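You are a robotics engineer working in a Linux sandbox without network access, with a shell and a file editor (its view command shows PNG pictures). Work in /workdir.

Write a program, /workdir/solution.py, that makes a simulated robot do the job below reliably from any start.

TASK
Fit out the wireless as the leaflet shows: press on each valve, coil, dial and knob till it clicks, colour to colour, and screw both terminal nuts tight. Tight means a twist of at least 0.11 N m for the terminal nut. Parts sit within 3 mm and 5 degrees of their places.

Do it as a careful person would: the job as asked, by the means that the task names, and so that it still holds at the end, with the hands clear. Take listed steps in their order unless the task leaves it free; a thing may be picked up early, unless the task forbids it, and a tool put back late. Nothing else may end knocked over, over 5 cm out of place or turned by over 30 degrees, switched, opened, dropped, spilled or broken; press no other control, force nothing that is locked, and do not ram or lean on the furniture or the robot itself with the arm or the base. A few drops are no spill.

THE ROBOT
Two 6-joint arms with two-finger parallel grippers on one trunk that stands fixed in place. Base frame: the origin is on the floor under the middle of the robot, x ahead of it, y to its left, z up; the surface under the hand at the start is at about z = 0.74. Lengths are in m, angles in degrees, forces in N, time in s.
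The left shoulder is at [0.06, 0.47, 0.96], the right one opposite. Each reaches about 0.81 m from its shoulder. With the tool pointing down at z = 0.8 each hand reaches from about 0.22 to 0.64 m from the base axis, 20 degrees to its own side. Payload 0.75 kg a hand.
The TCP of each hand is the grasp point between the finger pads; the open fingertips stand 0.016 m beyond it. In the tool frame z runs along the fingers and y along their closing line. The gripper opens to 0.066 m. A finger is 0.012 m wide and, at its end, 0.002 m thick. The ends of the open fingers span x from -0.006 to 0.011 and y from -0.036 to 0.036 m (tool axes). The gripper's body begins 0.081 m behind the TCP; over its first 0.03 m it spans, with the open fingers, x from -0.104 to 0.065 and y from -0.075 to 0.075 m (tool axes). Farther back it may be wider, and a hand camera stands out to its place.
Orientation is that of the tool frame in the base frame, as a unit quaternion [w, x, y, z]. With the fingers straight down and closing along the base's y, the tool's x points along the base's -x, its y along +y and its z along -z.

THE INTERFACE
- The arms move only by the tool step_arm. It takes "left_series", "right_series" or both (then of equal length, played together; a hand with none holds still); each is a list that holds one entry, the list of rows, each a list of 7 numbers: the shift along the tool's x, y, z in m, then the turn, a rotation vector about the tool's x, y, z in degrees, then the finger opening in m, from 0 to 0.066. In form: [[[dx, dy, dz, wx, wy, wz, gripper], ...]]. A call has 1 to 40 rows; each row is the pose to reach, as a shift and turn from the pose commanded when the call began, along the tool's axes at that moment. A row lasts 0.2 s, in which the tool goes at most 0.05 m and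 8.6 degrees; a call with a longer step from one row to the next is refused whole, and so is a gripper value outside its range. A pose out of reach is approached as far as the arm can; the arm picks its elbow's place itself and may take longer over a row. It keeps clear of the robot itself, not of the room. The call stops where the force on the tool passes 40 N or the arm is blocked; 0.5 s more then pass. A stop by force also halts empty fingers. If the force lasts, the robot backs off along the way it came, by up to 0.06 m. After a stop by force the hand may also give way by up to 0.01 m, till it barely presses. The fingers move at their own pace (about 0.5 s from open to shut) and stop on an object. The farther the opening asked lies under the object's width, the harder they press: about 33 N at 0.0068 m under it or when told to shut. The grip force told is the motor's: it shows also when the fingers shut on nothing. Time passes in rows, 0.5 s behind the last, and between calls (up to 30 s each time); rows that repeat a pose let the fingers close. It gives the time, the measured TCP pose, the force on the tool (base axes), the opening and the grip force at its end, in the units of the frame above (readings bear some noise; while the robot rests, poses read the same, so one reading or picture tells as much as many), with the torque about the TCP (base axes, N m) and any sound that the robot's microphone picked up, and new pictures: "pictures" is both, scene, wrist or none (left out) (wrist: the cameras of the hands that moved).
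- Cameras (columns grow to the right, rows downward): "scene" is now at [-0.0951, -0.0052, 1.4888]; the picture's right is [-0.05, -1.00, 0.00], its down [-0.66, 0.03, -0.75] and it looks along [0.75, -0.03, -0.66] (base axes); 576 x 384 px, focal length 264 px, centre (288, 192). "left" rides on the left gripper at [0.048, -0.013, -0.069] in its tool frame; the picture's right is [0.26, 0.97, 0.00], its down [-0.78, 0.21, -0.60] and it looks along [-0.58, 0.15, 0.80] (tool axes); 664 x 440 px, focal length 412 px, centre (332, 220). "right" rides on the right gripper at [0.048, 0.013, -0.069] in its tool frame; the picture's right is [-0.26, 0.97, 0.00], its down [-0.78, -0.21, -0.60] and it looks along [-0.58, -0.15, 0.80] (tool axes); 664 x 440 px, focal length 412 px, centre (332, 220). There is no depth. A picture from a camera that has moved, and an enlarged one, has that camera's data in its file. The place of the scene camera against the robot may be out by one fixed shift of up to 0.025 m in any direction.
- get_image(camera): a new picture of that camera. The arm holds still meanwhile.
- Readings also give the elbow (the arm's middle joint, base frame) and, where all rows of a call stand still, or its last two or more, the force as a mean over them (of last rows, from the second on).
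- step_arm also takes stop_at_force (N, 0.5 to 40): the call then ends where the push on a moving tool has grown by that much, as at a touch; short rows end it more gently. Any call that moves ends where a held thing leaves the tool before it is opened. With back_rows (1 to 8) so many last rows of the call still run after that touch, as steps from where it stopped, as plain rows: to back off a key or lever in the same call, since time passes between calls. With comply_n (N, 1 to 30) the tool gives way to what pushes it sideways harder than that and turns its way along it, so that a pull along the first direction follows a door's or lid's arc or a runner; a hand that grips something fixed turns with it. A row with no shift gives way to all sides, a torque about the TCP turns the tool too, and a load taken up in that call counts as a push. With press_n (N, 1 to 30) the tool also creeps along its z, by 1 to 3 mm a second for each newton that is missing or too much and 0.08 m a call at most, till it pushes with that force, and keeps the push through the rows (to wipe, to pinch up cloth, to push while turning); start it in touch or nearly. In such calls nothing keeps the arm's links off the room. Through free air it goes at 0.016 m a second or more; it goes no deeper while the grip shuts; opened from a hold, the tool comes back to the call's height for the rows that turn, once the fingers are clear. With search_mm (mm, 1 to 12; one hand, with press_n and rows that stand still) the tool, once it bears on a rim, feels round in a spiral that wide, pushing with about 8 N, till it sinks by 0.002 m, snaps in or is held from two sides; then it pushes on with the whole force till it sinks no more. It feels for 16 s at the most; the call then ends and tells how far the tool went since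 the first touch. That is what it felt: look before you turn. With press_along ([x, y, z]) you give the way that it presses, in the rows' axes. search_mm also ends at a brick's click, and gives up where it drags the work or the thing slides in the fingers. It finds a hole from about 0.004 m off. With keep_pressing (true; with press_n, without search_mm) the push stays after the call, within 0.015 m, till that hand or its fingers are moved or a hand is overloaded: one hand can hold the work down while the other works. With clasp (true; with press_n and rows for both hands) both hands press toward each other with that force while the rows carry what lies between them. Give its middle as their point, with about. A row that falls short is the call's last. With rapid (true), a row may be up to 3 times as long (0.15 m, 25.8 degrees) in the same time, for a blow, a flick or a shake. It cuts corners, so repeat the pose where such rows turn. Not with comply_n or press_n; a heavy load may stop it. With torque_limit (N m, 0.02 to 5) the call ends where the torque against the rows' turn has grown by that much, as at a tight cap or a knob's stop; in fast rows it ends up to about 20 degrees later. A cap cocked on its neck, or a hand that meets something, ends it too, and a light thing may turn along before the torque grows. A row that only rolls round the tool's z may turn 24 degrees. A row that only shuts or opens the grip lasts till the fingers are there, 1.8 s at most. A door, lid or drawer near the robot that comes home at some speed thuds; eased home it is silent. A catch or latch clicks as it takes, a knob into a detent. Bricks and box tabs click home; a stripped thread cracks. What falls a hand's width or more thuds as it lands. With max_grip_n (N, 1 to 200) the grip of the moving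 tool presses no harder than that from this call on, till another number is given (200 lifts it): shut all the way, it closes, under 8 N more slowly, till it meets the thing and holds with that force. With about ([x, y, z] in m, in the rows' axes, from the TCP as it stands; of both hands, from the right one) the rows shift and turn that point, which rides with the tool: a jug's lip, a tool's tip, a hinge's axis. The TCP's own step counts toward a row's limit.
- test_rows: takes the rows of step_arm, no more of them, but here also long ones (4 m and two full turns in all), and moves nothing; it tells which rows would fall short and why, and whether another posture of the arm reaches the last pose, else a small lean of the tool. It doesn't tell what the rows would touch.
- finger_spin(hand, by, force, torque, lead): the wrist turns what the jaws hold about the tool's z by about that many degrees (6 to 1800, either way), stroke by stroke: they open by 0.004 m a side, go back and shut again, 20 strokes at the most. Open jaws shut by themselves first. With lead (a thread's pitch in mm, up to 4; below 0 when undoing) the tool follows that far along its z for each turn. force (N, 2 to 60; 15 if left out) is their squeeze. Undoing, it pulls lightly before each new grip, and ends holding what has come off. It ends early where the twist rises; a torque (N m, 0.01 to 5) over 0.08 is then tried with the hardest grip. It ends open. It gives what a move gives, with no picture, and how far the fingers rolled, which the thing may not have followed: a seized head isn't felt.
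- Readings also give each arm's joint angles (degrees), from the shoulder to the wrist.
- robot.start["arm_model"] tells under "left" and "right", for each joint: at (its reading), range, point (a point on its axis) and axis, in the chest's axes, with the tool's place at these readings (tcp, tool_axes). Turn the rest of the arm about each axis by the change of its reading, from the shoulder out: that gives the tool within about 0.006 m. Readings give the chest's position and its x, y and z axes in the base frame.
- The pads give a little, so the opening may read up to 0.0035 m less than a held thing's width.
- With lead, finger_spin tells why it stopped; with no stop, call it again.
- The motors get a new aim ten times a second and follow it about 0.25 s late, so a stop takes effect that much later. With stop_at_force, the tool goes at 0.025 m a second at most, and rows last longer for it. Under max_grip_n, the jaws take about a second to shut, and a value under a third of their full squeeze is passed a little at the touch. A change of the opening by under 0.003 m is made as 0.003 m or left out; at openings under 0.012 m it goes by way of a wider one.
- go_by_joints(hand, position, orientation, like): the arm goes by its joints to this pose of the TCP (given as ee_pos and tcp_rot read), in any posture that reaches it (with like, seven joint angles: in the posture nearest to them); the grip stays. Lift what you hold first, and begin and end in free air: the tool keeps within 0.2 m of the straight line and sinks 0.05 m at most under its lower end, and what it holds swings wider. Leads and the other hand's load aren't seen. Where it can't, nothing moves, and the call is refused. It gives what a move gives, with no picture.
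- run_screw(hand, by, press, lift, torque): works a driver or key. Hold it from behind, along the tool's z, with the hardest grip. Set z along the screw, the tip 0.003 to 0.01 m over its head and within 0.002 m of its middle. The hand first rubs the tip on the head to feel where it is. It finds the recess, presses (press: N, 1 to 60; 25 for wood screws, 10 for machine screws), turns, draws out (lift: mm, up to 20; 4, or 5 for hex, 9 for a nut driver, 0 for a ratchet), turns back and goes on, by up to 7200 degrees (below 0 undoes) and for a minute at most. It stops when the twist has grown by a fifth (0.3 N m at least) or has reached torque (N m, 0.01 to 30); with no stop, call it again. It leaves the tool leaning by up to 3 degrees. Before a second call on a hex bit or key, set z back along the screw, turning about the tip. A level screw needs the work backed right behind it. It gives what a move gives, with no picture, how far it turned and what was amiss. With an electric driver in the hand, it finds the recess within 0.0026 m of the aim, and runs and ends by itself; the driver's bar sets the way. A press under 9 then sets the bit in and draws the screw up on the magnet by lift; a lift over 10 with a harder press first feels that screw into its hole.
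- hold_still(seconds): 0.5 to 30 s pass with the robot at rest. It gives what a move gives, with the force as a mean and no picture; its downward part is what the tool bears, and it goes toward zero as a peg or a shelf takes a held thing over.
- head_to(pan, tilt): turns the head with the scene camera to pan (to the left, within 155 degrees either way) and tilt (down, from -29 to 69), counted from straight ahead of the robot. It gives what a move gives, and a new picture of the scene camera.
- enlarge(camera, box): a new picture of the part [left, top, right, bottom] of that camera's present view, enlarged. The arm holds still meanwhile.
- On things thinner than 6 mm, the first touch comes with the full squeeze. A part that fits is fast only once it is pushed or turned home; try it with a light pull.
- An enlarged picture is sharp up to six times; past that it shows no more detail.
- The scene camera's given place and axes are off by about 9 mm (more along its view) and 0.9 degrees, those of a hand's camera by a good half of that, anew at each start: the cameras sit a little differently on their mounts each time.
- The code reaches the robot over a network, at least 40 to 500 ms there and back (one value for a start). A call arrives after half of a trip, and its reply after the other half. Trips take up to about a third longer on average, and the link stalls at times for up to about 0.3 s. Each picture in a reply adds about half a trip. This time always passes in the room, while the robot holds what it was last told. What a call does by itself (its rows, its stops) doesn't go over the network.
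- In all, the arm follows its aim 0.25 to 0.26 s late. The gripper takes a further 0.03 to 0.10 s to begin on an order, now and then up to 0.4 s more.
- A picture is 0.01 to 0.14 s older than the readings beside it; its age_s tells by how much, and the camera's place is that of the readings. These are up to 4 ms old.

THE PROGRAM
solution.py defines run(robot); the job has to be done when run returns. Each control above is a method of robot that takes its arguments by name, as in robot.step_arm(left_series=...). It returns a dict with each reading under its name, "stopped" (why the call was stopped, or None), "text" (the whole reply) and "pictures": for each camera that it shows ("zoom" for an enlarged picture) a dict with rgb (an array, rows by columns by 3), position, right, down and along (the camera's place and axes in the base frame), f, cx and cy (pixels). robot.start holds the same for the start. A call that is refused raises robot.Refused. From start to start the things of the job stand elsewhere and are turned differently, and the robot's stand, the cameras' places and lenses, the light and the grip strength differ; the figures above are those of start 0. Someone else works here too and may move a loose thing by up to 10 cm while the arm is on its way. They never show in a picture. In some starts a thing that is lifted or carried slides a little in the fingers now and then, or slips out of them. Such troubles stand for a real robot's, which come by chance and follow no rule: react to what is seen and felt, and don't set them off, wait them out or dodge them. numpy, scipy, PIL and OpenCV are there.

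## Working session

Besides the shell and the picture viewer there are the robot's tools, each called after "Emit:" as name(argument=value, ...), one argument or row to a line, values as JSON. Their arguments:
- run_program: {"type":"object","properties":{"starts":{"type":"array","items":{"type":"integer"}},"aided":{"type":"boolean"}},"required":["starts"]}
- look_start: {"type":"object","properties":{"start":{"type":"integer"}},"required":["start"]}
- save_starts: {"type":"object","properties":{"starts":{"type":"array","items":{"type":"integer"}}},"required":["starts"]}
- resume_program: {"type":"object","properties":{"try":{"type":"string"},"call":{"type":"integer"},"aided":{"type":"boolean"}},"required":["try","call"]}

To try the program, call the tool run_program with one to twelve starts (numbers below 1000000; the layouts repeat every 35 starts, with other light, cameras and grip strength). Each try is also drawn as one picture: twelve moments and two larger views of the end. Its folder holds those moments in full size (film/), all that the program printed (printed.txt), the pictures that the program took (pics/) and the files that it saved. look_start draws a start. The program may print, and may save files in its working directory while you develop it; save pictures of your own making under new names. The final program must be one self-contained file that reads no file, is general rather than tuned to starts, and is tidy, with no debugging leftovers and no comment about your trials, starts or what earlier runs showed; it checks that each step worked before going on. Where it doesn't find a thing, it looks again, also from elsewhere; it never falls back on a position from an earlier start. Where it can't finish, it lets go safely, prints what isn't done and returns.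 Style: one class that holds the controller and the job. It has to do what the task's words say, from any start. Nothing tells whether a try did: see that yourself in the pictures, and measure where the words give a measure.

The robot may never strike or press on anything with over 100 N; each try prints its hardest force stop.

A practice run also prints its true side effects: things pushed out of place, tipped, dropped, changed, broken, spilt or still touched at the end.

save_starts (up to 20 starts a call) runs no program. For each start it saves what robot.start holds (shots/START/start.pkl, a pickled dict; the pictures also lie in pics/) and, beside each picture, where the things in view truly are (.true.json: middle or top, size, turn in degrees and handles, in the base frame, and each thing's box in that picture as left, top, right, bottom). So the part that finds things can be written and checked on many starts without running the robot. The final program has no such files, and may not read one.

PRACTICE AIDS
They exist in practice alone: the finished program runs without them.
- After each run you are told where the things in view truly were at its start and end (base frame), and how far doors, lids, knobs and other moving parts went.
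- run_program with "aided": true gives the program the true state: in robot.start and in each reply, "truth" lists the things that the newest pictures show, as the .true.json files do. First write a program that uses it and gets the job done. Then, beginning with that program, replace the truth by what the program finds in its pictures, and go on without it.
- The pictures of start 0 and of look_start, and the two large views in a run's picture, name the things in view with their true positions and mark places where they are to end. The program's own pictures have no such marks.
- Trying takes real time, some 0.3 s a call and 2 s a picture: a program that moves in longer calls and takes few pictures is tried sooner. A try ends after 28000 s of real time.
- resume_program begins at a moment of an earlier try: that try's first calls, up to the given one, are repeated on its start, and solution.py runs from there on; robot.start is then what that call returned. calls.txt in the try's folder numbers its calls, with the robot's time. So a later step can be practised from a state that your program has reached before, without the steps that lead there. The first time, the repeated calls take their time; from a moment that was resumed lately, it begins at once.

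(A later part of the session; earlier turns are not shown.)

```bash
cd /workdir && cat src/g_plan.py src/h_job.py src/z_run.py
```

```text
    # ------------------------------------------------------------ planning

    def grip_pose(self, part, lean, heading):
        """The tool pose at which a part is held; a leaning hand holds it higher, to keep its tips off the ground."""
        R = tool_axes(heading, lean)
        return part.t + (part.kind.grip + 0.005 * min(lean, 0.5)) * UP - R @ PINCH, R

    def strain(self, hand, p, R, points, pillars, reserve=0.0):
        """The cost of a tool pose, from the arm's stretch, the wrist's posture, the room round the hand and the shoulder's way."""
        reach = stretch(hand, p, R)
        if not 0.26 < reach < 0.601:
            return np.inf
        gap, q = self.clearance(p + points @ R.T, pillars, 0.015 * (points[:, 2] > -0.012)), seed(hand, p, R)
        _, shoulder, _, _, wrist, _ = q - self.state[OFFSET[hand]]
        if gap < 0.001 or shoulder > LOWEST or wrist > 2.1:
            return np.inf
        lack = np.array([reach - 0.53, 0.016 - gap, shoulder + 0.06 + reserve - LOWEST, 0.1 - abs(wrist)]) / [0.025, 0.003, 0.02, 0.06]
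        return (np.maximum(lack, 0) ** 2).sum() + 1.5 * q[3] ** 2

    def grips(self, hand, part, but=None, taking=False):
        """For each lean, the least cost of holding a part as it stands, and the heading that gives it.

        A flat part turns to fit the fingers that take it, and has a little play on its pins. Pressing takes a reserve of way.
        """
        radial, pillars = azimuth(part.t - SHOULDER[hand]), self.pillars(but)
        points = hand_points(hand, min(WIDEST, part.kind.width + (0.016 if taking else 0.009)))
        if part.kind.flat:
            skews = np.arange(-5, 6) * np.radians(5 if taking else 1.2)
            headings, extra = half_turns_off(azimuth(part.R[:, 1])) + skews, (skews / (0.1 if taking else 0.022)) ** 2
        else:
            swings = np.radians(np.arange(-90, 91, 10))
            headings, extra = radial + swings, swings**2
        costs = np.array([[self.strain(hand, *self.grip_pose(part, lean, heading), points, pillars, 0 if taking else 0.04)
                           for heading in headings] for lean in LEANS]) + extra + LEANS[:, None] ** 2
        return costs.min(1), headings[costs.argmin(1)]

    def transfer(self, hand, part, pick, goal, put):
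        """The best grasp for taking a part to where goal stands, given the grips at both ends."""
        costs = pick[0] + put[0] + self.wary[hand]
        k = costs.argmin()
        return Grasp(costs[k], hand, part, LEANS[k], pick[1][k], goal, turn(2, put[1][k] - np.pi / 2 * part.kind.flat))

    def free_spots(self, kind):
        """Parts of a kind at the roomiest spots before the wireless, where one may be set down to be taken afresh."""
        pillars, foot = self.pillars(), body_of(kind) * [1, 1, 0]
        for y in (0.0, 0.14, -0.14):
            spots = lattice([0.38, 0.35, 0.32], y + np.array([0, 0.03, -0.03]), [TABLE])
            room = np.array([min(0.045, self.room(t + foot, pillars)) for t in spots])
            if room.max() > 0.025:
                yield Part(kind, spots[room.argmax()], turn(2, -np.pi / 2))

    def plan(self, place):
        """Choose a part for a place and a grasp that takes it there, or first to a spot where it is better got at."""
        parts = [part for part in self.loose if part.kind is place.kind]
        if not parts:
            raise RuntimeError(f"no {place.kind.name} is to be seen")
        places = [place] + [other for other in PLACES if other.kind is place.kind and other not in self.fitted + [place]]
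        picks = [{hand: self.grips(hand, part, part, True) for hand in SIDE} for part in parts]
        puts = [{hand: self.grips(hand, self.on_panel(other, other.kind.home), other) for hand in SIDE} for other in places]
        spots = [(spot, {hand: self.grips(hand, spot, None, True) for hand in SIDE}) for spot in self.free_spots(place.kind)]

        def best(part, pick, goal, put):
            return min((self.transfer(hand, part, pick[hand], goal, put[hand]) for hand in SIDE), key=lambda grasp: grasp.cost)

        def route(part, pick, other, put):
            goal = self.on_panel(other, other.kind.home)
            grasps = [best(part, pick, goal, put)]
            for spot, grips in spots:
                first = best(part, pick, spot, grips)
                grasps.append(first._replace(cost=first.cost + best(spot, grips, goal, put).cost + 12))
            return min(grasps, key=lambda grasp: grasp.cost)

        routes = [[route(part, pick, other, put) for part, pick in zip(parts, picks)] for other, put in zip(places, puts)]
        costs = np.minimum([[grasp.cost for grasp in row] for row in routes], 1e3)
        costs[0] = costs[0] * 1.1 - 1e4
        grasp = routes[0][linear_sum_assignment(costs)[1][0]]
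        if grasp.cost == np.inf:
            raise RuntimeError(f"no hand can get at the {place.kind.name}")
        return grasp

    def forecast(self, places):
        """What it would cost to fit these places in this order."""
        loose, fitted, total = self.loose, self.fitted, 0.0
        try:
            for place in places:
                grasp = self.plan(place)
                total += grasp.cost
                self.loose, self.fitted = [part for part in self.loose if part is not grasp.part], self.fitted + [place]
        except RuntimeError:
            total = np.inf
        self.loose, self.fitted = loose, fitted
        return total

    def in_order(self):
        """The places step by step as the leaflet shows them, each step from the end where the parts are best got at."""
        for step in LEAFLET:
            cost = self.forecast(step)
            yield from step[::-1] if cost > 20 and self.forecast(step[::-1]) < cost - 5 else step

    # ------------------------------------------------------------ handling the parts

    def bring(self, goal, height=0.0):
        """The posture that has the held part that high over where goal stands."""
        (_, t, R), near = self.in_hand(), self.posture(self.holder)
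        if np.linalg.norm(self.carrying().t - goal.t) > 0.05:
            return inverse(self.holder, goal.t + height * UP, goal.R @ R.T, t)
        return inverse(self.holder, goal.t + height * UP, goal.R @ R.T, t, 1.0 if goal.kind.flat else 0.02, near)

    def take(self, grasp):
        """Pick a part up as planned; gives where it is to go."""
        _, hand, part, lean, heading, goal, _ = grasp
        kind, tall = part.kind, part.kind.grip > 0.03
        place = next((place for place in PLACES if np.linalg.norm(self.on_panel(place).t - goal.t) < 0.012), None)
        for again in (False, True):
            part = self.inspect(hand, part, heading)
            pick, put = self.grips(hand, part, part, True), self.grips(hand, goal, place, place is None)
            cost, _, _, lean, heading, _, turned = self.transfer(hand, part, pick, goal, put)
            if cost == np.inf:
                raise RuntimeError(f"the {hand} hand cannot get at the {kind.name}")
            p, R = self.grip_pose(part, lean, heading)
            self.opening[hand] = min(WIDEST, kind.width + 0.016)
            self.travel(hand, inverse(hand, p + (kind.pillars[0][2] / 1000 - kind.grip + 0.025) * UP, R))
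            if again or not tall or not self.seems_gone(part):
                break
        self.wary[hand] += 4 * (np.abs(LEANS - lean) < 0.1)
        self.loose = [other for other in self.loose if other is not part]
        self.move(hand, inverse(hand, p + 0.013 * UP, R, near=self.posture(hand)), step=0.006)
        for height in (0.005, 0.0):
            agree, seen = settle(self.view(hand, self.picture(hand)), part, 3, 5) or (0, None)
            if seen and agree < (0.2 if tall else 0.35):
                raise RuntimeError(f"the {kind.name} is no longer where it was")
            if agree > 0.5:
                part = seen
            self.nudge(hand, PINCH, self.grip_pose(part, lean, heading)[0] + R @ PINCH + height * UP)
        self.close_on(hand, part)
        self.origin = Part(kind, np.r_[part.t[:2], TABLE], self.carrying().R)
        self.move(hand, shifted(hand, self.posture(hand), self.pose(hand)[0] + 0.02 * UP), step=0.006)
        self.check_grip()
        self.see_held(hand, self.picture(hand))
        return goal._replace(R=turned)

    def close_on(self, hand, part):
        """Shut the fingers on a part that stands upright between them."""
        kind = part.kind
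        self.set_fingers(hand, 0.0)
        if abs(self.width(hand) - kind.width) > 0.006:
            raise RuntimeError(f"the {kind.name} is not in the fingers")
        p, R = self.pose(hand)
        upright = R.T @ turn(2, azimuth(R[:, 1]) - np.pi / 2 * (1 + kind.flat))
        pinch = R.T @ (part.t + kind.grip * UP - p) * [1, 0, 1]
        self.holder, self.held = hand, Part(kind, pinch - kind.grip * upright[:, 2], upright)
        self.state[IN_HAND] = 0
        self.loosen()

    def regrip(self, place):
        """Let the held part settle on its place, and take a fresh hold of it."""
        hand, part = self.holder, self.on_panel(place, place.kind.home + 0.001)
        self.let_go()
        for _ in range(2):
            self.nudge(hand, PINCH, part.t + (part.kind.grip + 0.003) * UP)
        self.close_on(hand, part)

    def loosen(self):
        """Allow for the part having shifted and pivoted between the pads."""
        lever = carried(self.in_hand().t - PINCH)
        self.forget(IN_HAND, lever @ spread([2.5, 0.5, 2.5], [1, 4, 1]) @ lever.T)

    def check_grip(self):
        if self.holder and self.width(self.holder) < self.held.kind.width - 0.008:
            name, self.holder = self.held.kind.name, None
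            raise RuntimeError(f"the {name} has slipped out")

    def let_go(self):
        """Open the fingers round the held part; gives it as it stands."""
        hand, part = self.holder, self.carrying()
        self.ease(hand)
        self.set_fingers(hand, part.kind.width + 0.009)
        self.holder = None
        return part

    def set_down(self, goal):
        """Stand the held part on the table."""
        hand = self.holder
        self.travel(hand, self.bring(goal, 0.015))
        self.loosen()
        self.see_held(hand, self.picture(hand))
        self.move(hand, self.bring(goal, 0.008), step=0.004)
        for height in (0.003, -0.002):
            self.nudge(hand, self.in_hand().t, goal.t + height * UP, touch=height < 0)
        kind, t, R = self.let_go()
        self.loose.append(Part(kind, np.r_[t[:2], TABLE], turn(2, azimuth(R[:, 0]))))
        self.park(hand)

    def watch(self, place, choice):
        """Bring the free hand to one of the poses in which its camera sees a place from beside the hand that works there."""
        hand, target, pillars = OTHER[self.holder], self.on_panel(place, 0.012).t, self.pillars(place)
        p, R = self.pose(self.holder)
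        busy, sunk = p + hand_points(self.holder, self.width(self.holder)) @ R.T, self.carrying().t - target
        busy, own, options = np.vstack([busy - sunk + k * UP for k in (0, 0.025)]), hand_points(hand, WIDEST), []
        for distance, lean, swing in lattice([0.2, 0.25, 0.3], [0.25, 0.5], np.radians(np.arange(-75, 76, 15))):
            at, axes = self.viewpoint(hand, target, distance, lean, azimuth(target - SHOULDER[hand]) + swing)
            points, sight = at + own @ axes.T, np.linspace(target, at + axes @ MOUNT[hand][0], 16)[2:]
            gaps = np.array([cdist(points, busy).min() - 0.03, self.clearance(points, pillars) - 0.02,
                             cdist(sight, busy).min() - 0.005, self.clearance(sight, pillars)])
            cost = (np.maximum(0, 0.02 - gaps) ** 2).sum() / 0.005**2 + 3 * np.cos(azimuth(axes[:, 1]) - azimuth(R[:, 1])) ** 2
            if gaps[:2].min() > 0 and stretch(hand, at, axes) < 0.59:
                options.append((cost + 20 * distance + swing**2 + seed(hand, at, axes)[3] ** 2, swing, (at, axes)))
        poses = best_apart(options, 12)
        if not poses:
            raise RuntimeError("there is no room for the other hand to watch")
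        self.opening[hand] = WIDEST
        self.park(hand)
        self.travel(hand, inverse(hand, *poses[choice % len(poses)]))

    def look(self, place):
        """Look at the wireless and the held part from two or three sides, till both are seen."""
        self.check_grip()
        for push in (0.0005, 0.003, 0.008):
            self.loosen()
            self.jostle(push)
            seen = []
            for camera, zoom in ((self.holder, 1.0), (OTHER[self.holder], 1.8), ("scene", 6.0)):
                if camera != "scene" or place.kind.grip > 0.03 or not all(seen[0]):
                    picture = self.picture(camera, self.carrying().t + 0.01 * UP, zoom)
                    seen.append([self.see_wireless(camera, picture), self.see_held(camera, picture)])
            if all(map(any, zip(*seen))):
                return
        raise RuntimeError(f"the {place.kind.name} and its place are not both to be seen")

    def set_in(self, place, turned, feel):
        """Lower the held part onto its place, by sight alone or also by feel; tells whether it is seen to have gone on."""
        hand, kind = self.holder, place.kind

        def goal():
            part = self.on_panel(place, kind.meets)
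            return part._replace(R=part.R @ turned)

        def lower(height):
            self.nudge(hand, self.in_hand().t, goal().t + height * UP, touch=height < 0.001)
            return self.carrying().t - goal().t

        self.move(hand, self.bring(goal(), 0.02), self.bring(goal(), 0.015), step=0.004)
        lower(min(0.008, (self.carrying().t - goal().t)[2] - 0.002))
        self.look(place)
        off = self.carrying().t - goal().t
        for _ in range(4):
            if off[2] < 0.001 or off[2] < 0.0045 and np.linalg.norm(off[:2]) < 0.0006:
                break
            off = lower(min(0.0035, off[2] - 0.001))
        if feel:
            self.feel(hand)
        else:
            lower(-0.0025)
            lower(-0.0065)
        self.look(place)
        off = self.carrying().t - goal().t
        return off[2] < -0.0015 and np.linalg.norm(off[:2]) < 0.003

    def press(self, place, clicks):
        """Press the held part down, if need be with a fresh hold; tells whether a click followed that many earlier ones."""
        hand = self.holder
        for again in (False, True):
            if again:
                self.regrip(place)
            for _ in range(12):
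                force, height = self.reply[hand + "_ft_force"][2], (self.carrying().t - self.on_panel(place).t)[2]
                if self.clicks > clicks or force > (33 if height < 0.006 else 11) or self.push(hand, self.carrying().t, 3.0)["stopped"]:
                    break
            if self.clicks > clicks or not -0.02 < height < 0.004:
                break
        return self.clicks > clicks

    def fit(self, place):
        """Fetch a part for a place and put it on."""
        for _ in range(3):
            goal = self.take(self.plan(place))
            if goal.t[2] > TABLE + 0.02:
                break
            self.set_down(goal)
        else:
            raise RuntimeError(f"the {place.kind.name} cannot be brought to its place")
        hand, clicks, turned = self.holder, self.clicks, self.wireless()[1].T @ goal.R
        self.travel(hand, self.bring(goal, place.kind.meets - place.kind.home + 0.026))
        self.watch(place, 0)
        self.look(place)
        for attempt in range(6):
            if attempt % 2:
                self.watch(place, attempt // 2 + 1)
            if self.set_in(place, turned, attempt in (2, 4)) and (place.kind is NUT or self.press(place, clicks)):
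                self.let_go()
                return self.fitted.append(place)
        raise RuntimeError(f"the {place.kind.name} does not go onto its place")

    def sight_wireless(self, hand):
        """Take a hand's bearings on the wireless; gives the view."""
        picture = self.picture(hand)
        self.jostle()
        if not self.see_wireless(hand, picture):
            raise RuntimeError("the wireless is not where it was")
        return blinded(self.view(hand, picture), self.hands_in(hand))

    def grip_nut(self, hand, place, tip, angle):
        """Roll the open hand to an angle and shut it on the nut that sits on a post, with the point tip on the nut's axis."""
        self.set_fingers(hand, 0.04)
        self.roll(hand, angle - self.aim[hand][5])
        if abs(angle) < 0.5:
            self.sight_wireless(hand)
        for _ in range(3):
            (p, R), target = self.pose(hand), self.on_panel(place, 0.016).t
            if np.linalg.norm((p + R @ tip - target) * [1, 1, 0.8]) < 0.002:
                break
            self.nudge(hand, tip, target)
            self.ease(hand)
        self.set_fingers(hand, 0.0)
        if abs(self.width(hand) - NUT.width) > 0.004:
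            raise RuntimeError("the terminal nut is not in the fingers")

    def tighten(self, hand):
        """Turn a gripped nut on in small steps; gives the twist that was reached, which includes the wrist's friction."""
        twists = [0.0, 0.0]
        while np.mean(twists[-2:]) < TIGHT and twists[-1] < 1.3 * TIGHT and self.aim[hand][5] < 0.5:
            twists.append(-np.dot(self.roll(hand, 0.05)[hand + "_wrist_torque"], self.pose(hand)[1][:, 2]))
        return max(np.mean(sorted(twists)[-2:]), max(twists) / 1.3)

    def screw(self, place):
        """Turn the nut that sits on a post down till it is tight."""
        nut, tip = self.on_panel(place, 0.016).t, PINCH * [0, 0, 1]
        hand = min(SIDE, key=lambda hand: np.linalg.norm(nut - SHOULDER[hand]))
        upright = (tool_axes(azimuth(nut - SHOULDER[hand]), lean) for lean in np.arange(0, 0.6, 0.01))
        R = next(R for R in upright if stretch(hand, nut - R @ tip, R) < 0.592)
        self.opening[hand] = 0.044
        self.travel(hand, inverse(hand, nut + 0.04 * UP, R, tip))
        agree, seen = settle(self.sight_wireless(hand), self.on_panel(place, 0.009), 3, 0) or (0, None)
        if seen and agree < 0.4:
            self.fitted.remove(place)
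            raise RuntimeError("the terminal nut is not on its post")
        self.move(hand, inverse(hand, self.on_panel(place, 0.022).t, R, tip), step=0.004)
        enough = TIGHT
        for _ in range(18):
            self.grip_nut(hand, place, tip, -STROKE / 2)
            if self.roll(hand, STROKE, torque_limit=0.08)["stopped"]:
                self.grip_nut(hand, place, PINCH, -0.3)
                twist = self.tighten(hand)
                if twist >= enough:
                    self.set_fingers(hand, 0.044)
                    return self.tight.append(place)
                enough = 0.8 * TIGHT if twist > 0.8 * TIGHT else TIGHT
        raise RuntimeError("the terminal nut does not get tight")

    # ------------------------------------------------------------ the job

    def withdraw(self):
        """Put back what is held, and take both hands away."""
        for hand in SIDE:
            if hand != self.holder and self.opening[hand] == 0:
                self.set_fingers(hand, self.width(hand) + 0.012)
            q, (p, _) = self.posture(hand), self.pose(hand)
            if p[2] < 0.93:
                self.move(hand, shifted(hand, q, np.r_[p[:2], 0.95]), step=0.012)
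            if hand != self.holder:
                self.park(hand)
        if self.holder:
            self.check_grip()
            self.set_down(self.origin)

    def prepare(self):
        """Empty the hands, learn the errors of the arms, and find everything."""
        self.withdraw()
        for hand in SIDE:
            if hand not in self.calibrated:
                self.see_fingers(hand)
                self.find_wireless()
                self.calibrate(hand)
        self.survey()
        self.ready = True

    def finish(self, place):
        if place not in self.fitted:
            self.fit(place)
        if place.kind is NUT:
            self.park_both()
            self.screw(place)

    def attempt(self, step, *args):
        """Take a step of the job, starting afresh after each mishap; tells whether it worked."""
        for _ in range(8):
            try:
                if not self.ready:
                    self.prepare()
                self.park_both()
                step(*args)
                return True
            except (RuntimeError, self.robot.Refused) as mishap:
                print(f"Mishap: {mishap}.")
                self.ready = False
        return False

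    def run(self):
        for place in self.in_order():
            self.attempt(self.finish, place)
            self.wary = {hand: 0 * LEANS for hand in SIDE}
        self.attempt(self.withdraw)
        undone = [f"{place.kind.name} not fitted" for place in PLACES if place not in self.fitted]
        undone += ["terminal nut not tight" for place in self.fitted if place.kind is NUT and place not in self.tight]
        print("Not done: " + "; ".join(undone) + "." if undone else "The wireless is fitted out.")

def run(robot):
    Fitter(robot).run()
```

```bash
cd /workdir && cat dev2.py off.py ed.py tr.sh sh.py st.py le.py hb.py hv.py hs.py hf.py; ls runs | tail -8
```

```text
import pickle,time,atexit,cv2,traceback
import sol
from sol import *
np.set_printoptions(precision=1,suppress=True,linewidth=200)
D=np.radians
_settle=sol.settle
def settle_noted(view,part,mm,deg):
    r=_settle(view,part,mm,deg)
    if mm in(3,5): Dev.me.note('  S%d'%mm,part.kind.name,*(('%.2f'%r[0],(r[1].t-part.t)*1000) if r else ('NONE',)))
    return r
sol.settle=settle_noted
class Dev(Fitter):
    """logs everything; detail goes to trace.txt, only say() is printed"""
    def __init__(s,robot):
        Dev.me=s; s.log=[]; s.n=0; s.truth=robot.start.get('truth') or []; s.tr=open('trace.txt','w')
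        super().__init__(robot)
        atexit.register(s.save)
    def save(s): pickle.dump(s.log,open('log.pkl','wb')); s.tr.flush()
    def snapshot(s):
        k=lambda p:(p.kind.name,*p[1:])
        return dict(state=s.state.copy(),doubt=s.doubt.astype(np.float64).copy(),mount=dict(s.mount),aim=dict(s.aim),astray={h:v.copy() for h,v in s.astray.items()},opening=dict(s.opening),last_seen=dict(s.last_seen),holder=s.holder,held=s.held and k(s.held),loose=[k(p) for p in s.loose],fitted=[PLACES.index(p) for p in s.fitted],tight=[PLACES.index(p) for p in s.tight],origin=s.origin and k(s.origin),calibrated=list(s.calibrated),head=s.head and (s.head.t,s.head.R,s.head.f))
    def note(s,*a): print(s.n,*a,file=s.tr)
    def say(s,*a): print(s.n,*a); s.note(*a)
    def call(s,name,**k):
        before=s.snapshot()
        r=super().call(name,**k); s.n+=1
        if r.get('truth'): s.truth=r['truth']
        by=[f.name for f in traceback.extract_stack()[:-1] if f.filename.endswith('sol.py')]
        e={a:b for a,b in r.items() if a!='pictures'}; e.update(n=s.n,name=name,args=k,before=before,by=by)
        e['cams']={c:dict(p,rgb=cv2.imencode('.jpg',p['rgb'],[cv2.IMWRITE_JPEG_QUALITY,96,cv2.IMWRITE_JPEG_SAMPLING_FACTOR,cv2.IMWRITE_JPEG_SAMPLING_FACTOR_444])[1]) for c,p in (r.get('pictures') or {}).items()}
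        s.log.append(e)
        if name=='step_arm':
            h='left' if 'left_series' in k else 'right'; x=''
            if s.holder==h:
                c=s.carrying(); pl=min(PLACES,key=lambda p:np.linalg.norm(s.on_panel(p).t-c.t)); d=(c.t-s.on_panel(pl).t)*1000
                if np.linalg.norm(d)<45: x='off %s tilt %.1f'%(d,np.degrees(np.arccos(min(1,c.R[2,2]))))
            s.note(h[0],'.'.join(b for b in by if b not in('run','fit','send','call','play')),len(k[h+'_series'][0]),'F',np.array(r[h+'_ft_force']),'Tz',r[h+'_wrist_torque'][2],'w',r[h+'_gripper_width'],x,r.get('heard') or '')
        if r.get('stopped'): (s.note if 'screw' in by or 'search_mm' in k else s.say)('STOP',by[-4:-1],r['stopped'][:200])
        if any('out of reach' in a for a in r): s.note('SHORT')
        if r.get('heard') and r['heard']!='snap': s.say('heard',r['heard'])
        return r
    def see_wireless(s,c,p):
        f=super().see_wireless(c,p); s.fitnote('  W',c,f); return f
    def see_held(s,c,p):
        f=super().see_held(c,p); s.fitnote('  H',c,f); return f
    def fitnote(s,tag,c,f): s.note(tag,c,*(('%.2f/%d'%(f.agree,f.count),f.shift[:3]*1000,np.degrees(f.shift[3:])) if f else ('NONE',)))
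    def look(s,place):
        ok=super().look(place); d=s.carrying().t-s.on_panel(place).t; k=s.thing(place.kind.name,s.carrying().t); w=s.thing('wireless'); x=''
        if k and w: x='true %s tilt %s'%((np.r_[k['centre'][:2],k['foot_top_z'][0]]-np.r_[w['centre'][:2],TABLE])*1000-turn(2,D(w['yaw']))@[*place.at,PANEL],k['tilt'])
        s.note('LOOK',d*1000,'tilt %.1f'%np.degrees(np.arccos(min(1,s.carrying().R[2,2]))),x); return ok
    def set_in(s,place,heading,feel):
        if s.flip and (PLACES.index(place)+s.flip)%2: feel=not feel
        ok=super().set_in(place,heading,feel); s.note('SETIN',place.kind.name.replace(' ','_'),'feel' if feel else 'sight',ok); return ok
    flip=0
    def seems_gone(s,part):
        r=super().seems_gone(part); s.note('GONE?',r); return r
    def forecast(s,places):
        s.quiet=True; c=super().forecast(places); s.quiet=False; return c
    quiet=False
    def plan(s,place):
        g=super().plan(place)
        if not s.quiet: s.note('PLAN',PLACES.index(place),place.kind.name,g.hand,'lean %.0f cost %.0f'%(np.degrees(g.lean),g.cost),g.part.t*1000,g.goal.t*1000)
        return g
    def fit(s,place):
        super().fit(place); s.note('FITTED',place.kind.name)
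    def screw(s,place):
        super().screw(place); s.note('TIGHT')
    def prepare(s):
        if s.n: s.note('PREPARE again')
        super().prepare(); m=s.missing()
        (s.say if m else s.note)('missing',[k.name for k in m])
    def attempt(s,step,*a):
        def wrapped(*a):
            try: step(*a)
            except Exception as e: s.say('MISHAP',type(e).__name__,str(e)[:150]); s.mishaps+=1; s.save(); raise
        if s.mishaps>s.patience: return False
        return super().attempt(wrapped,*a)
    mishaps=0; patience=6
    def run(s):
        todo=[p for p in PLACES if p not in s.fitted or (p.kind is NUT and p not in s.tight)]
        if len(todo)==len(PLACES): super().run()
        else:
            for p in todo:
                s.attempt(s.finish,p)
        s.say('END fitted',len(s.fitted),'tight',len(s.tight),'t',s.reply['t']); s.save()
    def thing(s,name,near=None):
        c=[t for t in s.truth if name in t['name']]
        if near is not None: c.sort(key=lambda t:np.linalg.norm(np.array(t['centre'])[:2]-np.array(near)[:2]))
        return c[0] if c else None
    def resume(s,run,start,n):
        import glob
        L=pickle.load(open(glob.glob(f'/workdir/runs/{run:03d}_start{start}/log.pkl')[0],'rb')); L={e['n']:e for e in L}; b=L[n+1]['before']
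        K={p.kind.name:p.kind for p in PLACES}; P=lambda p:Part(K[p[0]],*p[1:])
        for k in ('state','doubt','mount','aim','astray','opening','last_seen','holder'): setattr(s,k,b[k])
        s.held=b['held'] and P(b['held']); s.loose=[P(p) for p in b['loose']]; s.fitted=[PLACES[i] for i in b['fitted']]; s.tight=[PLACES[i] for i in b['tight']]
        s.origin=b.get('origin') and P(b['origin']); s.calibrated=b.get('calibrated',list(SIDE)); s.ready=True
        s.head=b['head'] and View(None,*b['head'],0,{}); s.n=n
        s.reply=[e for k,e in L.items() if k<=n and 'left_ee_pos' in e][-1]
        s.robot.start['pictures']=pickle.load(open(f'/workdir/shots/{start%35}/start.pkl','rb'))['pictures']
        return s
import pickle,glob,cv2,time
from sol import *
import sol
from mont import mont
np.set_printoptions(precision=1,suppress=True,linewidth=200)
KINDS={p.kind.name:p.kind for p in PLACES}
_c={}
def load(run,start):
    if (run,start) not in _c:
        _c.clear(); _c[run,start]=pickle.load(open(glob.glob(f'/workdir/runs/{run:03d}_start{start}/log.pkl')[0],'rb'))
    return _c[run,start]
def pic(e):
    (c,p),=list(e['cams'].items())[:1]
    return dict(p,rgb=cv2.imdecode(p['rgb'],1))
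def cam(e): return e['args'].get('camera') or list(e['cams'])[0]
class R0: pass
def restore(run,start,n,when='before'):
    L=load(run,start); r=R0()
    r.start=dict([e for e in L[:n] if 'left_ee_pos' in e][-1],pictures=pickle.load(open(f'/workdir/shots/{start%35}/start.pkl','rb'))['pictures'])
    f=Fitter(r); s=L[n-1][when]
    for k in ('state','doubt','mount','aim','astray','opening','last_seen','holder'): setattr(f,k,pickle.loads(pickle.dumps(s[k])))
    P=lambda p:Part(KINDS[p[0]],*p[1:])
    f.held=s['held'] and P(s['held']); f.loose=[P(p) for p in s['loose']]; f.fitted=[PLACES[i] for i in s['fitted']]
    if s.get('head'): f.head=View(None,*s['head'][:2],s['head'][-1],0,{})
    return f
def truth(run,start,n=10**6):
    T={}
    for e in load(run,start)[:n]:
        if e.get('truth'): T=e['truth']
    return T
def kind_of(t):
    for k in KINDS:
        if k in t['name']: return KINDS[k]
def draw(view,outline,t,R,s=1,crop=None,col=(0,255,255),im=None):
    if im is None: im=cv2.resize((255*(np.nan_to_num(view.rgb).clip(0,255)/255)**0.75).astype(np.uint8),None,fx=s,fy=s,interpolation=cv2.INTER_CUBIC)
    px=edges_in(view,outline,t,R)[1]
    for u in px: cv2.circle(im,tuple(int(a) for a in np.round(((u+.5)*s-.5)*8)),7,col,-1,cv2.LINE_AA,3)
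    if crop:
        c=(project(view,t) if not len(px) else (px.min(0)+px.max(0))/2)*s; im=cv2.getRectSubPix(im,(crop,crop),(float(round(c[0])),float(round(c[1]))))
    return im
def sub(fn,a,b):
    fn=fn if '.' in fn else __import__('glob').glob(f'/workdir/src/{fn}_*.py')[0]
    s=open(fn).read(); assert s.count(a)==1,(fn,a,s.count(a)); open(fn,'w').write(s.replace(a,b))
def method(fn,name,new):
    """replace a whole def (method or function) by new text"""
    import re
    fn=__import__('glob').glob(f'/workdir/src/{fn}_*.py')[0]; s=open(fn).read()
    m=re.search(r'^( *)def '+name+r'\(',s,re.M); ind=m.group(1)
    e=re.search(r'\n\n+(?= {0,%d}\S)'%len(ind),s[m.start():]); end=m.start()+e.start() if e else len(s.rstrip('\n'))
    open(fn,'w').write(s[:m.start()]+new.strip('\n')+s[end:] if new.strip() else s[:m.start()]+s[end:].lstrip('\n'))
#!/bin/sh
# tr.sh run start from to [all]
f=$(ls -d runs/$(printf %03d $1)_start$2/ | head -1)trace.txt
awk -v a=$3 -v b=$4 '$1>=a && $1<=b' $f | { if [ -z "$5" ]; then grep -v "^[0-9]*   [HWS]"; else cat; fi; } | cut -c1-170 | sed 's/set_in\.//; s/attempt.//; s/screw\./s./; s/travel.move/tm/; s/set_fingers/fing/; s/lower.nudge/ln/; s/  */ /g; s/\[ /[/g'
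"""sh.py run start n... : draw held + wireless outlines after call n"""
from off import *
import sys
run,s=int(sys.argv[1]),int(sys.argv[2]); ims=[]
L=load(run,s)
for n in map(int,sys.argv[3:]):
    e=L[n-1]; f=restore(run,s,n); g=restore(run,s,n+1); f.state=g.state; c=cam(e); v=f.view(c,pic(e))
    im=draw(v,wireless_outline,*f.wireless(),col=(255,0,255))
    if f.holder: k=f.carrying(); im=draw(v,k.kind.outline,k.t,k.R,im=im)
    ims.append(cv2.resize(im,(664,440)))
while len(ims)%2: ims.append(ims[0]*0)
cv2.imwrite('v/a.png',cv2.cvtColor(np.vstack([np.hstack(ims[i:i+2]) for i in range(0,len(ims),2)]),cv2.COLOR_RGB2BGR))
"""st.py run.. : set-in attempts per kind and lean"""
import glob,sys,collections,re
S=collections.defaultdict(list)
for r in sys.argv[1:]:
  for f in sorted(glob.glob(f'runs/{int(r):03d}_start*/trace.txt')):
    cur=None; n=0
    for l in open(f):
        w=l.split()
        if len(w)<2: continue
        if w[1]=='PLAN':
            if n: S[cur[0]].append((cur[1],cur[2],'%dX'%n,f.split('start')[1].split('/')[0]))
            m=re.search(r'PLAN \d+ (.*) (left|right) lean (\d+)',l); cur=(m[1].split()[-1],m[2][0],int(m[3])); n=0
        if w[1]=='SETIN': n+=1
        if w[1]=='FITTED': S[cur[0]].append((cur[1],cur[2],str(n),f.split('start')[1].split('/')[0])); n=0
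for k,v in S.items():
    print(k,len(v),collections.Counter(a[2] for a in v).most_common())
    if k=='nut' or '-v' in sys.argv: print('  ',' '.join('%s%d:%s'%a[:3] for a in sorted(v,key=lambda a:a[1])))
    else: print('  ',' '.join('%s%d:%s(s%s)'%a for a in sorted(v,key=lambda a:a[1]) if a[2]!='1'))
"""le.py run.. : estimate error at the look before touching down, and at the one after"""
import glob,sys,collections,re,numpy as np
np.set_printoptions(precision=1,suppress=True,linewidth=200)
v=lambda s:np.array(s.split(),float)
for r in sys.argv[1:]:
  if r.startswith('-'): continue
  S=collections.defaultdict(list)
  for f in sorted(glob.glob(f'runs/{int(r):03d}_start*/trace.txt')):
    looks=[]; first=True
    for l in open(f):
        m=re.search(r'LOOK \[(.*?)\] tilt (\S+) true \[(.*?)\] tilt (\S+)',l)
        if m: looks.append((v(m[1]),v(m[3]),float(m[2]),float(m[4])))
        if ' PLAN ' in l: first=True
        m=re.search(r'(\d+) SETIN (\S+) (\S+) (\S+)',l)
        if m and len(looks)>1:
            a,b=looks[-2:]; k=m[2].split('_')[-1]
            if first: S[k].append(np.r_[a[0]-a[1],b[0]-b[1]])
            if '-'+k in sys.argv and m[4]=='False': print(f.split('start')[1].split('/')[0],m[1],m[2],m[3],'before err',a[0]-a[1],'after est',b[0],'true',b[1],'tilt',b[2],b[3])
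            first=False
  for k,e in S.items(): e=np.array(e); print(r,k,len(e),'mean',e.mean(0),'sd',e.std(0))
"""collect held-part pictures with truth into H.pkl"""
from off import *
import sys
out=[]
for run,starts in ((29,(3,4,5,6,7,8)),(30,(1,10,12,13,14,16,21,25,29))):
  for s in starts:
    L=load(run,s); T={}
    for e in L[:-1]:
        if e.get('truth'): T=e['truth']
        if 'look' in e['by'] and e['cams'] and e.get('truth'):
            n=e['n']; f=restore(run,s,n); 
            if not f.holder: continue
            c=cam(e); k=f.carrying(); ts=[t for t in T if k.kind.name in t['name']]; w=[t for t in T if 'wireless' in t['name']]
            if not ts or not w: continue
            t=min(ts,key=lambda t:np.linalg.norm(np.array(t['centre'])[:2]-k.t[:2]))
            if np.linalg.norm(np.array(t['centre'])[:2]-k.t[:2])>.02: continue
            out.append(dict(run=run,s=s,n=n,cam=c,pic=list(e['cams'].values())[0],before=e['before'],after=L[n]['before'],reply={a:b for a,b in [x for x in L[:n] if 'left_ee_pos' in x][-1].items() if a.startswith(('left','right'))},t=t,w=w[0],kind=k.kind.name))
    print(run,s,len(out),flush=True)
pickle.dump(out,open('H.pkl','wb'))
from off import *
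import sys,collections
H=pickle.load(open('H.pkl','rb')); P0=pickle.load(open('shots/0/start.pkl','rb'))['pictures']
def mk(h,when='after'):
    r=R0(); r.start=dict(h['reply'],pictures=P0); f=Fitter(r); s=h[when]
    for k in ('state','doubt','mount','aim','opening','last_seen','holder'): setattr(f,k,pickle.loads(pickle.dumps(s[k])))
    P=lambda p:Part(KINDS[p[0]],*p[1:])
    f.held=P(s['held']); f.fitted=[PLACES[i] for i in s['fitted']]; f.head=View(None,*s['head'][:2],s['head'][-1],0,{})
    return f
def role(h): return 'own' if h['cam']==h['before']['holder'] else 'scene' if h['cam']=='scene' else 'watch'
def picture(h): return dict(h['pic'],rgb=cv2.imdecode(h['pic']['rgb'],1))
def true_foot(h,f):
    """true foot of the held part, in the frame in which f has the wireless"""
    t,w=h['t'],h['w']; kind=KINDS[h['kind']]
    z=np.mean(t['foot_top_z'])/2+t['centre'][2]/2-t['size'][2]/2
    rel=turn(2,np.radians(w['yaw'])).T@(np.r_[t['centre'][:2],z]-np.r_[w['centre'][:2],TABLE])
    tw,Rw=f.wireless(); return tw+Rw@rel
if __name__=='__main__':
  E=collections.defaultdict(list)
  for h in H:
    if role(h)!=sys.argv[1] or h['t']['tilt']>1 or (sys.argv[2:] and not any(a in h['kind'] for a in sys.argv[2:])): continue
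    f=mk(h); c=h['cam']; v=f.view(c,picture(h)); k=f.carrying(); tt=true_foot(h,f)
    keep={}
    def correct(expect,outline,blur,agree): keep['x']=expect(),outline
    f.correct=correct; f.see_held(c,picture(h)); (view,t,R,_),outline=keep['x']
    fit=align([(view,outline)],tt,R,spread(6,.5),np.zeros(6),(8,5,4,4))
    ray=tt+k.kind.pillars[0][2]/2000*UP-v.t; d=np.linalg.norm(ray); ray/=d; side=np.cross(UP,ray); side/=np.linalg.norm(side)
    e=(fit.t-tt)*1000; E[h['kind'] if 'coil' in h['kind'] else h['kind'].split()[-1]].append([e@ray,e@ray/d/10,e@side,e@np.cross(ray,side),fit.agree,fit.count])
  np.set_printoptions(precision=2)
  print('ray mm, ray %, side, up, agree, count')
  for k,e in E.items(): e=np.array(e); m=np.median(e,0); print(k,len(e),m,'sd',1.48*np.median(abs(e-m),0),'p10',np.percentile(e[:,4:],10,axis=0))
"""hs.py role kind [step] : montage of held pictures with the outline at the true place"""
from hv import *
hs=[h for h in H if role(h)==sys.argv[1] and sys.argv[2] in h['kind'] and h['t']['tilt']<=1]; ims=[]
for h in [hs[i] for i in np.linspace(int(sys.argv[3]) if sys.argv[3:] else 0,len(hs)-1,12).astype(int)]:
    f=mk(h); c=h['cam']; tt=true_foot(h,f); keep={}
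    def correct(expect,outline,blur,agree): keep['x']=expect(),outline
    f.correct=correct; f.see_held(c,picture(h)); (view,t,R,_),outline=keep['x']; v=f.view(c,picture(h))
    fit=align([(view,outline)],tt,R,spread(6,.5),np.zeros(6),(8,5,4,4)); k=KINDS[h['kind']]
    size=max(k.pillars[0][2],2*max(p[1] for p in k.pillars))/1000*v.f/np.linalg.norm(tt-v.t); s=max(1,round(230/size,1))
    im=cv2.resize((255*(v.rgb.clip(0,255)/255)**0.7).astype(np.uint8),None,fx=s,fy=s,interpolation=cv2.INTER_CUBIC)
    im=draw(view,outline,fit.t,fit.R,s,im=im); c=project(v,fit.t+k.pillars[0][2]/2000*UP)*s
    im=cv2.getRectSubPix(im,(330,330),(float(round(c[0])),float(round(c[1]))))[::-1,::-1].copy()
    cv2.putText(im,'%d/%d %.2f'%(h['s'],h['n'],fit.agree),(3,14),0,.5,(255,0,0),1); ims.append(im)
cv2.imwrite('v/a.png',cv2.cvtColor(np.vstack([np.hstack(ims[i:i+4]) for i in range(0,12,4)]),cv2.COLOR_RGB2BGR))
"""bundle-fit of outline parameters on held pictures (truth as a prior)"""
from hv import *
def gather(kind,roles=('own','watch'),step=1):
    G=[]
    for h in [h for h in H if role(h) in roles and kind in h['kind'] and h['t']['tilt']<=1][::step]:
        f=mk(h); keep={}
        def correct(expect,outline,blur,agree): keep['x']=expect()
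        f.correct=correct; f.see_held(h['cam'],picture(h)); view,t,R,_=keep['x']; tt=true_foot(h,f)
        c=project(view,tt+.02*UP).astype(int); x0,y0=np.maximum(c-170,0)
        G.append((role(h),view._replace(rgb=view.rgb[y0:y0+340,x0:x0+340].copy(),c=view.c-[x0,y0]),tt,R))
    return G
def score(G,outline,prior=6,show=True):
    E=collections.defaultdict(list)
    for r,view,tt,R in G:
        fit=align([(view,outline)],tt,R,spread(prior,.5),np.zeros(6),(8,5,4,4)); ray=tt-view.t; d=np.linalg.norm(ray); ray/=d
        side=np.cross(UP,ray); side/=np.linalg.norm(side); e=(fit.t-tt)*1000
        E[r].append([e@ray,e@ray/d/10,e@side,e@np.cross(ray,side),fit.agree,fit.count])
    np.set_printoptions(precision=2)
    for k,e in E.items(): e=np.array(e); m=np.median(e,0); print('  ',k,len(e),m,'sd',1.48*np.median(abs(e-m),0)[:5],'p10',np.percentile(e[:,4:],10,axis=0))
def residuals(G,pieces,prior=.7):
    """mean offset (mm, inward) of each piece, with the pose held near the truth"""
    whole=lambda eye:np.vstack([p(eye) for p in pieces.values()]); out=collections.defaultdict(list)
    for r,view,tt,R in G:
        fit=align([(view,whole)],tt,R,spread(prior,.5),np.zeros(6),(6,4,4))
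        for name,p in pieces.items():
            pts,px,nr,col=edges_in(view,p,fit.t,fit.R)
            if len(pts)<3: continue
            o,w=colour_steps(view,px,nr,col,5); w=w*np.exp(-.5*(o/2)**2); k=w.argmax(1); i=np.arange(len(k)); good=w[i,k]>.15
            if good.sum()>2: out[r,name].append([np.median(o[i,k][good])*np.linalg.norm(tt-view.t)/view.f*1000,good.mean(),len(pts)])
    for k,v in sorted(out.items()): v=np.array(v); print('  ',k,len(v),'inward %.2f sd %.2f good %.2f n %.0f'%(np.median(v[:,0]),v[:,0].std(),v[:,1].mean(),v[:,2].mean()))
033_start51
033_start52
033_start53
033_start54
033_start55
033_start63
033_start64
033_start68
```

```bash
cd /workdir && sed -i 's/for run,starts in ((29,(3,4,5,6,7,8)),(30,(1,10,12,13,14,16,21,25,29))):/for run,starts in ((33,(68,48,51,64,50,63,44,46,52,53,54,55)),):/; s/H.pkl/H33.pkl/' hb.py && time python hb.py | tail -1 && ls -la H*.pkl && ./tr.sh 33 54 495 560 all
```

```text
33 55 1380
-rw-r--r-- 1 agent agent 234656955 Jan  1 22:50 H.pkl
-rw-r--r-- 1 agent agent 211276277 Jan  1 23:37 H33.pkl
495 l finish.ln 3 F [-12.1 12.1 5. ] Tz -0.01 w 0.0191 off [2.2 -0.3 9.9] tilt 0.8 
496 W left NONE
496 H left NONE
497 W right 0.83/101 [0.2 0.1 -0.2] [-0. -0. 0.]
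497 H right 0.63/66 [-0.6 0.1 0. ] [0.5 0.4 0.2]
498 W scene 0.81/210 [-0.1 -0.3 -0.1] [-0. 0. -0.]
498 H scene NONE
498 LOOK [1.5 -0.2 9.7] tilt 1.2 true [1.2 -1.4 9. ] tilt 1
498 SETIN orange_coil sight True
499 l finish.press.push 4 F [0.2 -2. 11.5] Tz 0.3 w 0.0191 off [1.8 -0.7 9. ] tilt 1.3 
500 r finish.watch.park.tm 15 F [10.7 2.1 1.4] Tz -0.03 w 0.0655 
501 r finish.watch.tm 16 F [-15.1 -11. -0.7] Tz -0.1 w 0.0655 
502 l finish.move 10 F [-1.2 2.2 2.7] Tz 0.0 w 0.0191 off [-1.5 -0.6 23.7] tilt 0.4 
503 l finish.ln 4 F [0.4 -1.7 2.8] Tz 0.24 w 0.0191 off [1.2 3. 18.7] tilt 0.6 
504 W left NONE
504 H left NONE
505 W right 0.84/109 [-0.3 0.2 0.1] [0.1 0.1 -0. ]
505 H right 0.62/71 [0.1 0.8 0.2] [1.1 0.3 -0.4]
506 W scene 0.79/217 [-0.3 0. 0.3] [0. 0. 0.]
506 H scene NONE
506 LOOK [1.3 3.6 18.8] tilt 1.2 true [1.2 2.6 18. ] tilt 1
507 l finish.ln 4 F [-12.8 14. 0.5] Tz -0.22 w 0.0191 off [0.6 0. 15.8] tilt 1.4 
508 l finish.ln 4 F [-4.1 4.4 2.6] Tz 0.27 w 0.0191 off [0.4 -0.7 11.2] tilt 1.4 
509 l finish.ln 3 F [-10.5 9.8 2.1] Tz 0.26 w 0.0191 off [0. -0. 5.1] tilt 1.7 
510 W left NONE
510 H left NONE
511 W right 0.83/95 [0.2 -0.1 0. ] [-0. -0. 0.]
511 H right NONE
512 W scene 0.80/203 [-0. -0. -0.] [-0. -0. -0.1]
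512 H scene 0.62/38 [-12.4 -3.9 -12. ] [-1.3 1.8 -4.7]
512 LOOK [-19. -4. -13.2] tilt 5.0 true [0.2 -1.4 4. ] tilt 2
512 SETIN orange_coil sight False
513 l finish.move 14 F [-11.5 12.3 1.3] Tz -0.19 w 0.0191 off [-1.9 0.8 22.1] tilt 0.5 
514 l finish.ln 3 F [-14.9 15.1 -1.7] Tz -0.25 w 0.0191 off [-0.1 -0.8 21.1] tilt 0.8 
515 W left NONE
515 H left NONE
516 W right 0.83/103 [0. 0.1 -0.3] [0. -0. -0.]
516 H right NONE
517 W scene 0.81/216 [0.1 0. -0.1] [0. -0.1 -0. ]
517 H scene NONE
518 W left NONE
518 H left NONE
519 W right 0.83/104 [0. -0. 0.1] [-0. 0. 0.]
519 H right NONE
520 W scene 0.81/216 [-0. 0. -0.1] [0. -0. -0.]
520 H scene NONE
521 W left NONE
521 H left NONE
522 W right 0.83/104 [0.2 0.1 -0.1] [0. -0. 0.]
522 H right NONE
523 W scene 0.81/218 [0. 0.1 -0.1] [0. -0. -0.]
523 H scene NONE
523 MISHAP RuntimeError the orange coil and its place are not both to be seen
523 PREPARE again
524 l prepare.withdraw.move 5 F [-15. 17.2 -3.6] Tz -0.21 w 0.0191 
525 r prepare.withdraw.move 5 F [2.1 1.8 -7.4] Tz -0.13 w 0.0655 
526 r prepare.withdraw.park.tm 16 F [9.4 1.7 1.3] Tz -0.03 w 0.0655 
527 l prepare.withdraw.set_down.tm 12 F [-2.4 0.8 3.4] Tz 0.25 w 0.0191 
528 H left NONE
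529 l prepare.withdraw.set_down.move 3 F [-1.4 0.2 3.5] Tz 0.29 w 0.0191 
530 l prepare.withdraw.set_down.nudge 3 F [-14.2 10. 2.5] Tz -0.28 w 0.0191 
531 l prepare.withdraw.set_down.nudge 3 F [-9.1 6.1 4.5] Tz 0.29 w 0.0191 
532 l prepare.withdraw.set_down.let_go.ease 3 F [-0.4 0. -1.3] Tz -0.09 w 0.0191 
533 l prepare.withdraw.set_down.let_go.fing 3 F [-1.3 1.2 -0.3] Tz -0.22 w 0.0281 
534 l prepare.withdraw.set_down.park.tm 15 F [9.5 -1.7 1. ] Tz -0.04 w 0.0281 
535 W scene 0.79/480 [-1.8 -0.2 1.9] [-0. 0.3 0.1]
538 l prepare.survey.survey_views.tm 9 F [-10.6 2.2 -2.5] Tz 0.02 w 0.0281 
540 l prepare.survey.survey_views.park.tm 9 F [10.6 -1.4 0.3] Tz 0.0 w 0.0281 
541 r prepare.survey.survey_views.tm 9 F [-5.7 -0.6 0.2] Tz 0.03 w 0.0655 
543 r prepare.survey.survey_views.park.tm 9 F [9.5 0.5 0.9] Tz -0.02 w 0.0655 
544 l prepare.survey.survey_views.tm 9 F [-11.6 7.4 -2.1] Tz -0.01 w 0.0281 
546 l prepare.survey.survey_views.park.tm 9 F [8.9 -1.1 0.3] Tz -0.04 w 0.0281 
547 r prepare.survey.survey_views.tm 9 F [-11.2 -6.4 -2.2] Tz 0.0 w 0.0655 
549 r prepare.survey.survey_views.park.tm 9 F [9.1 1.2 2.2] Tz -0.02 w 0.0655 
550 l prepare.survey.survey_views.tm 6 F [-0.4 -0.7 5.4] Tz 0.05 w 0.0281 
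552 l prepare.survey.survey_views.park.tm 6 F [-8.2 2.1 -4.2] Tz -0.01 w 0.0281 
553 r prepare.survey.survey_views.tm 6 F [0.8 0.7 5.3] Tz 0.04 w 0.0655 
555 r prepare.survey.survey_views.park.tm 6 F [-8.2 -1.6 -4.4] Tz -0.03 w 0.0655 
556 l prepare.survey.survey_views.tm 11 F [-8.9 8.6 -1.5] Tz -0.02 w 0.0281 
558 l prepare.survey.survey_views.park.tm 11 F [6.5 -3. 0. ] Tz -0.01 w 0.0281 
559 r prepare.survey.survey_views.tm 11 F [-9.4 -10.6 -2.3] Tz -0.06 w 0.0655 
real	0m3.059s
user	0m2.620s
sys	0m0.524s
```

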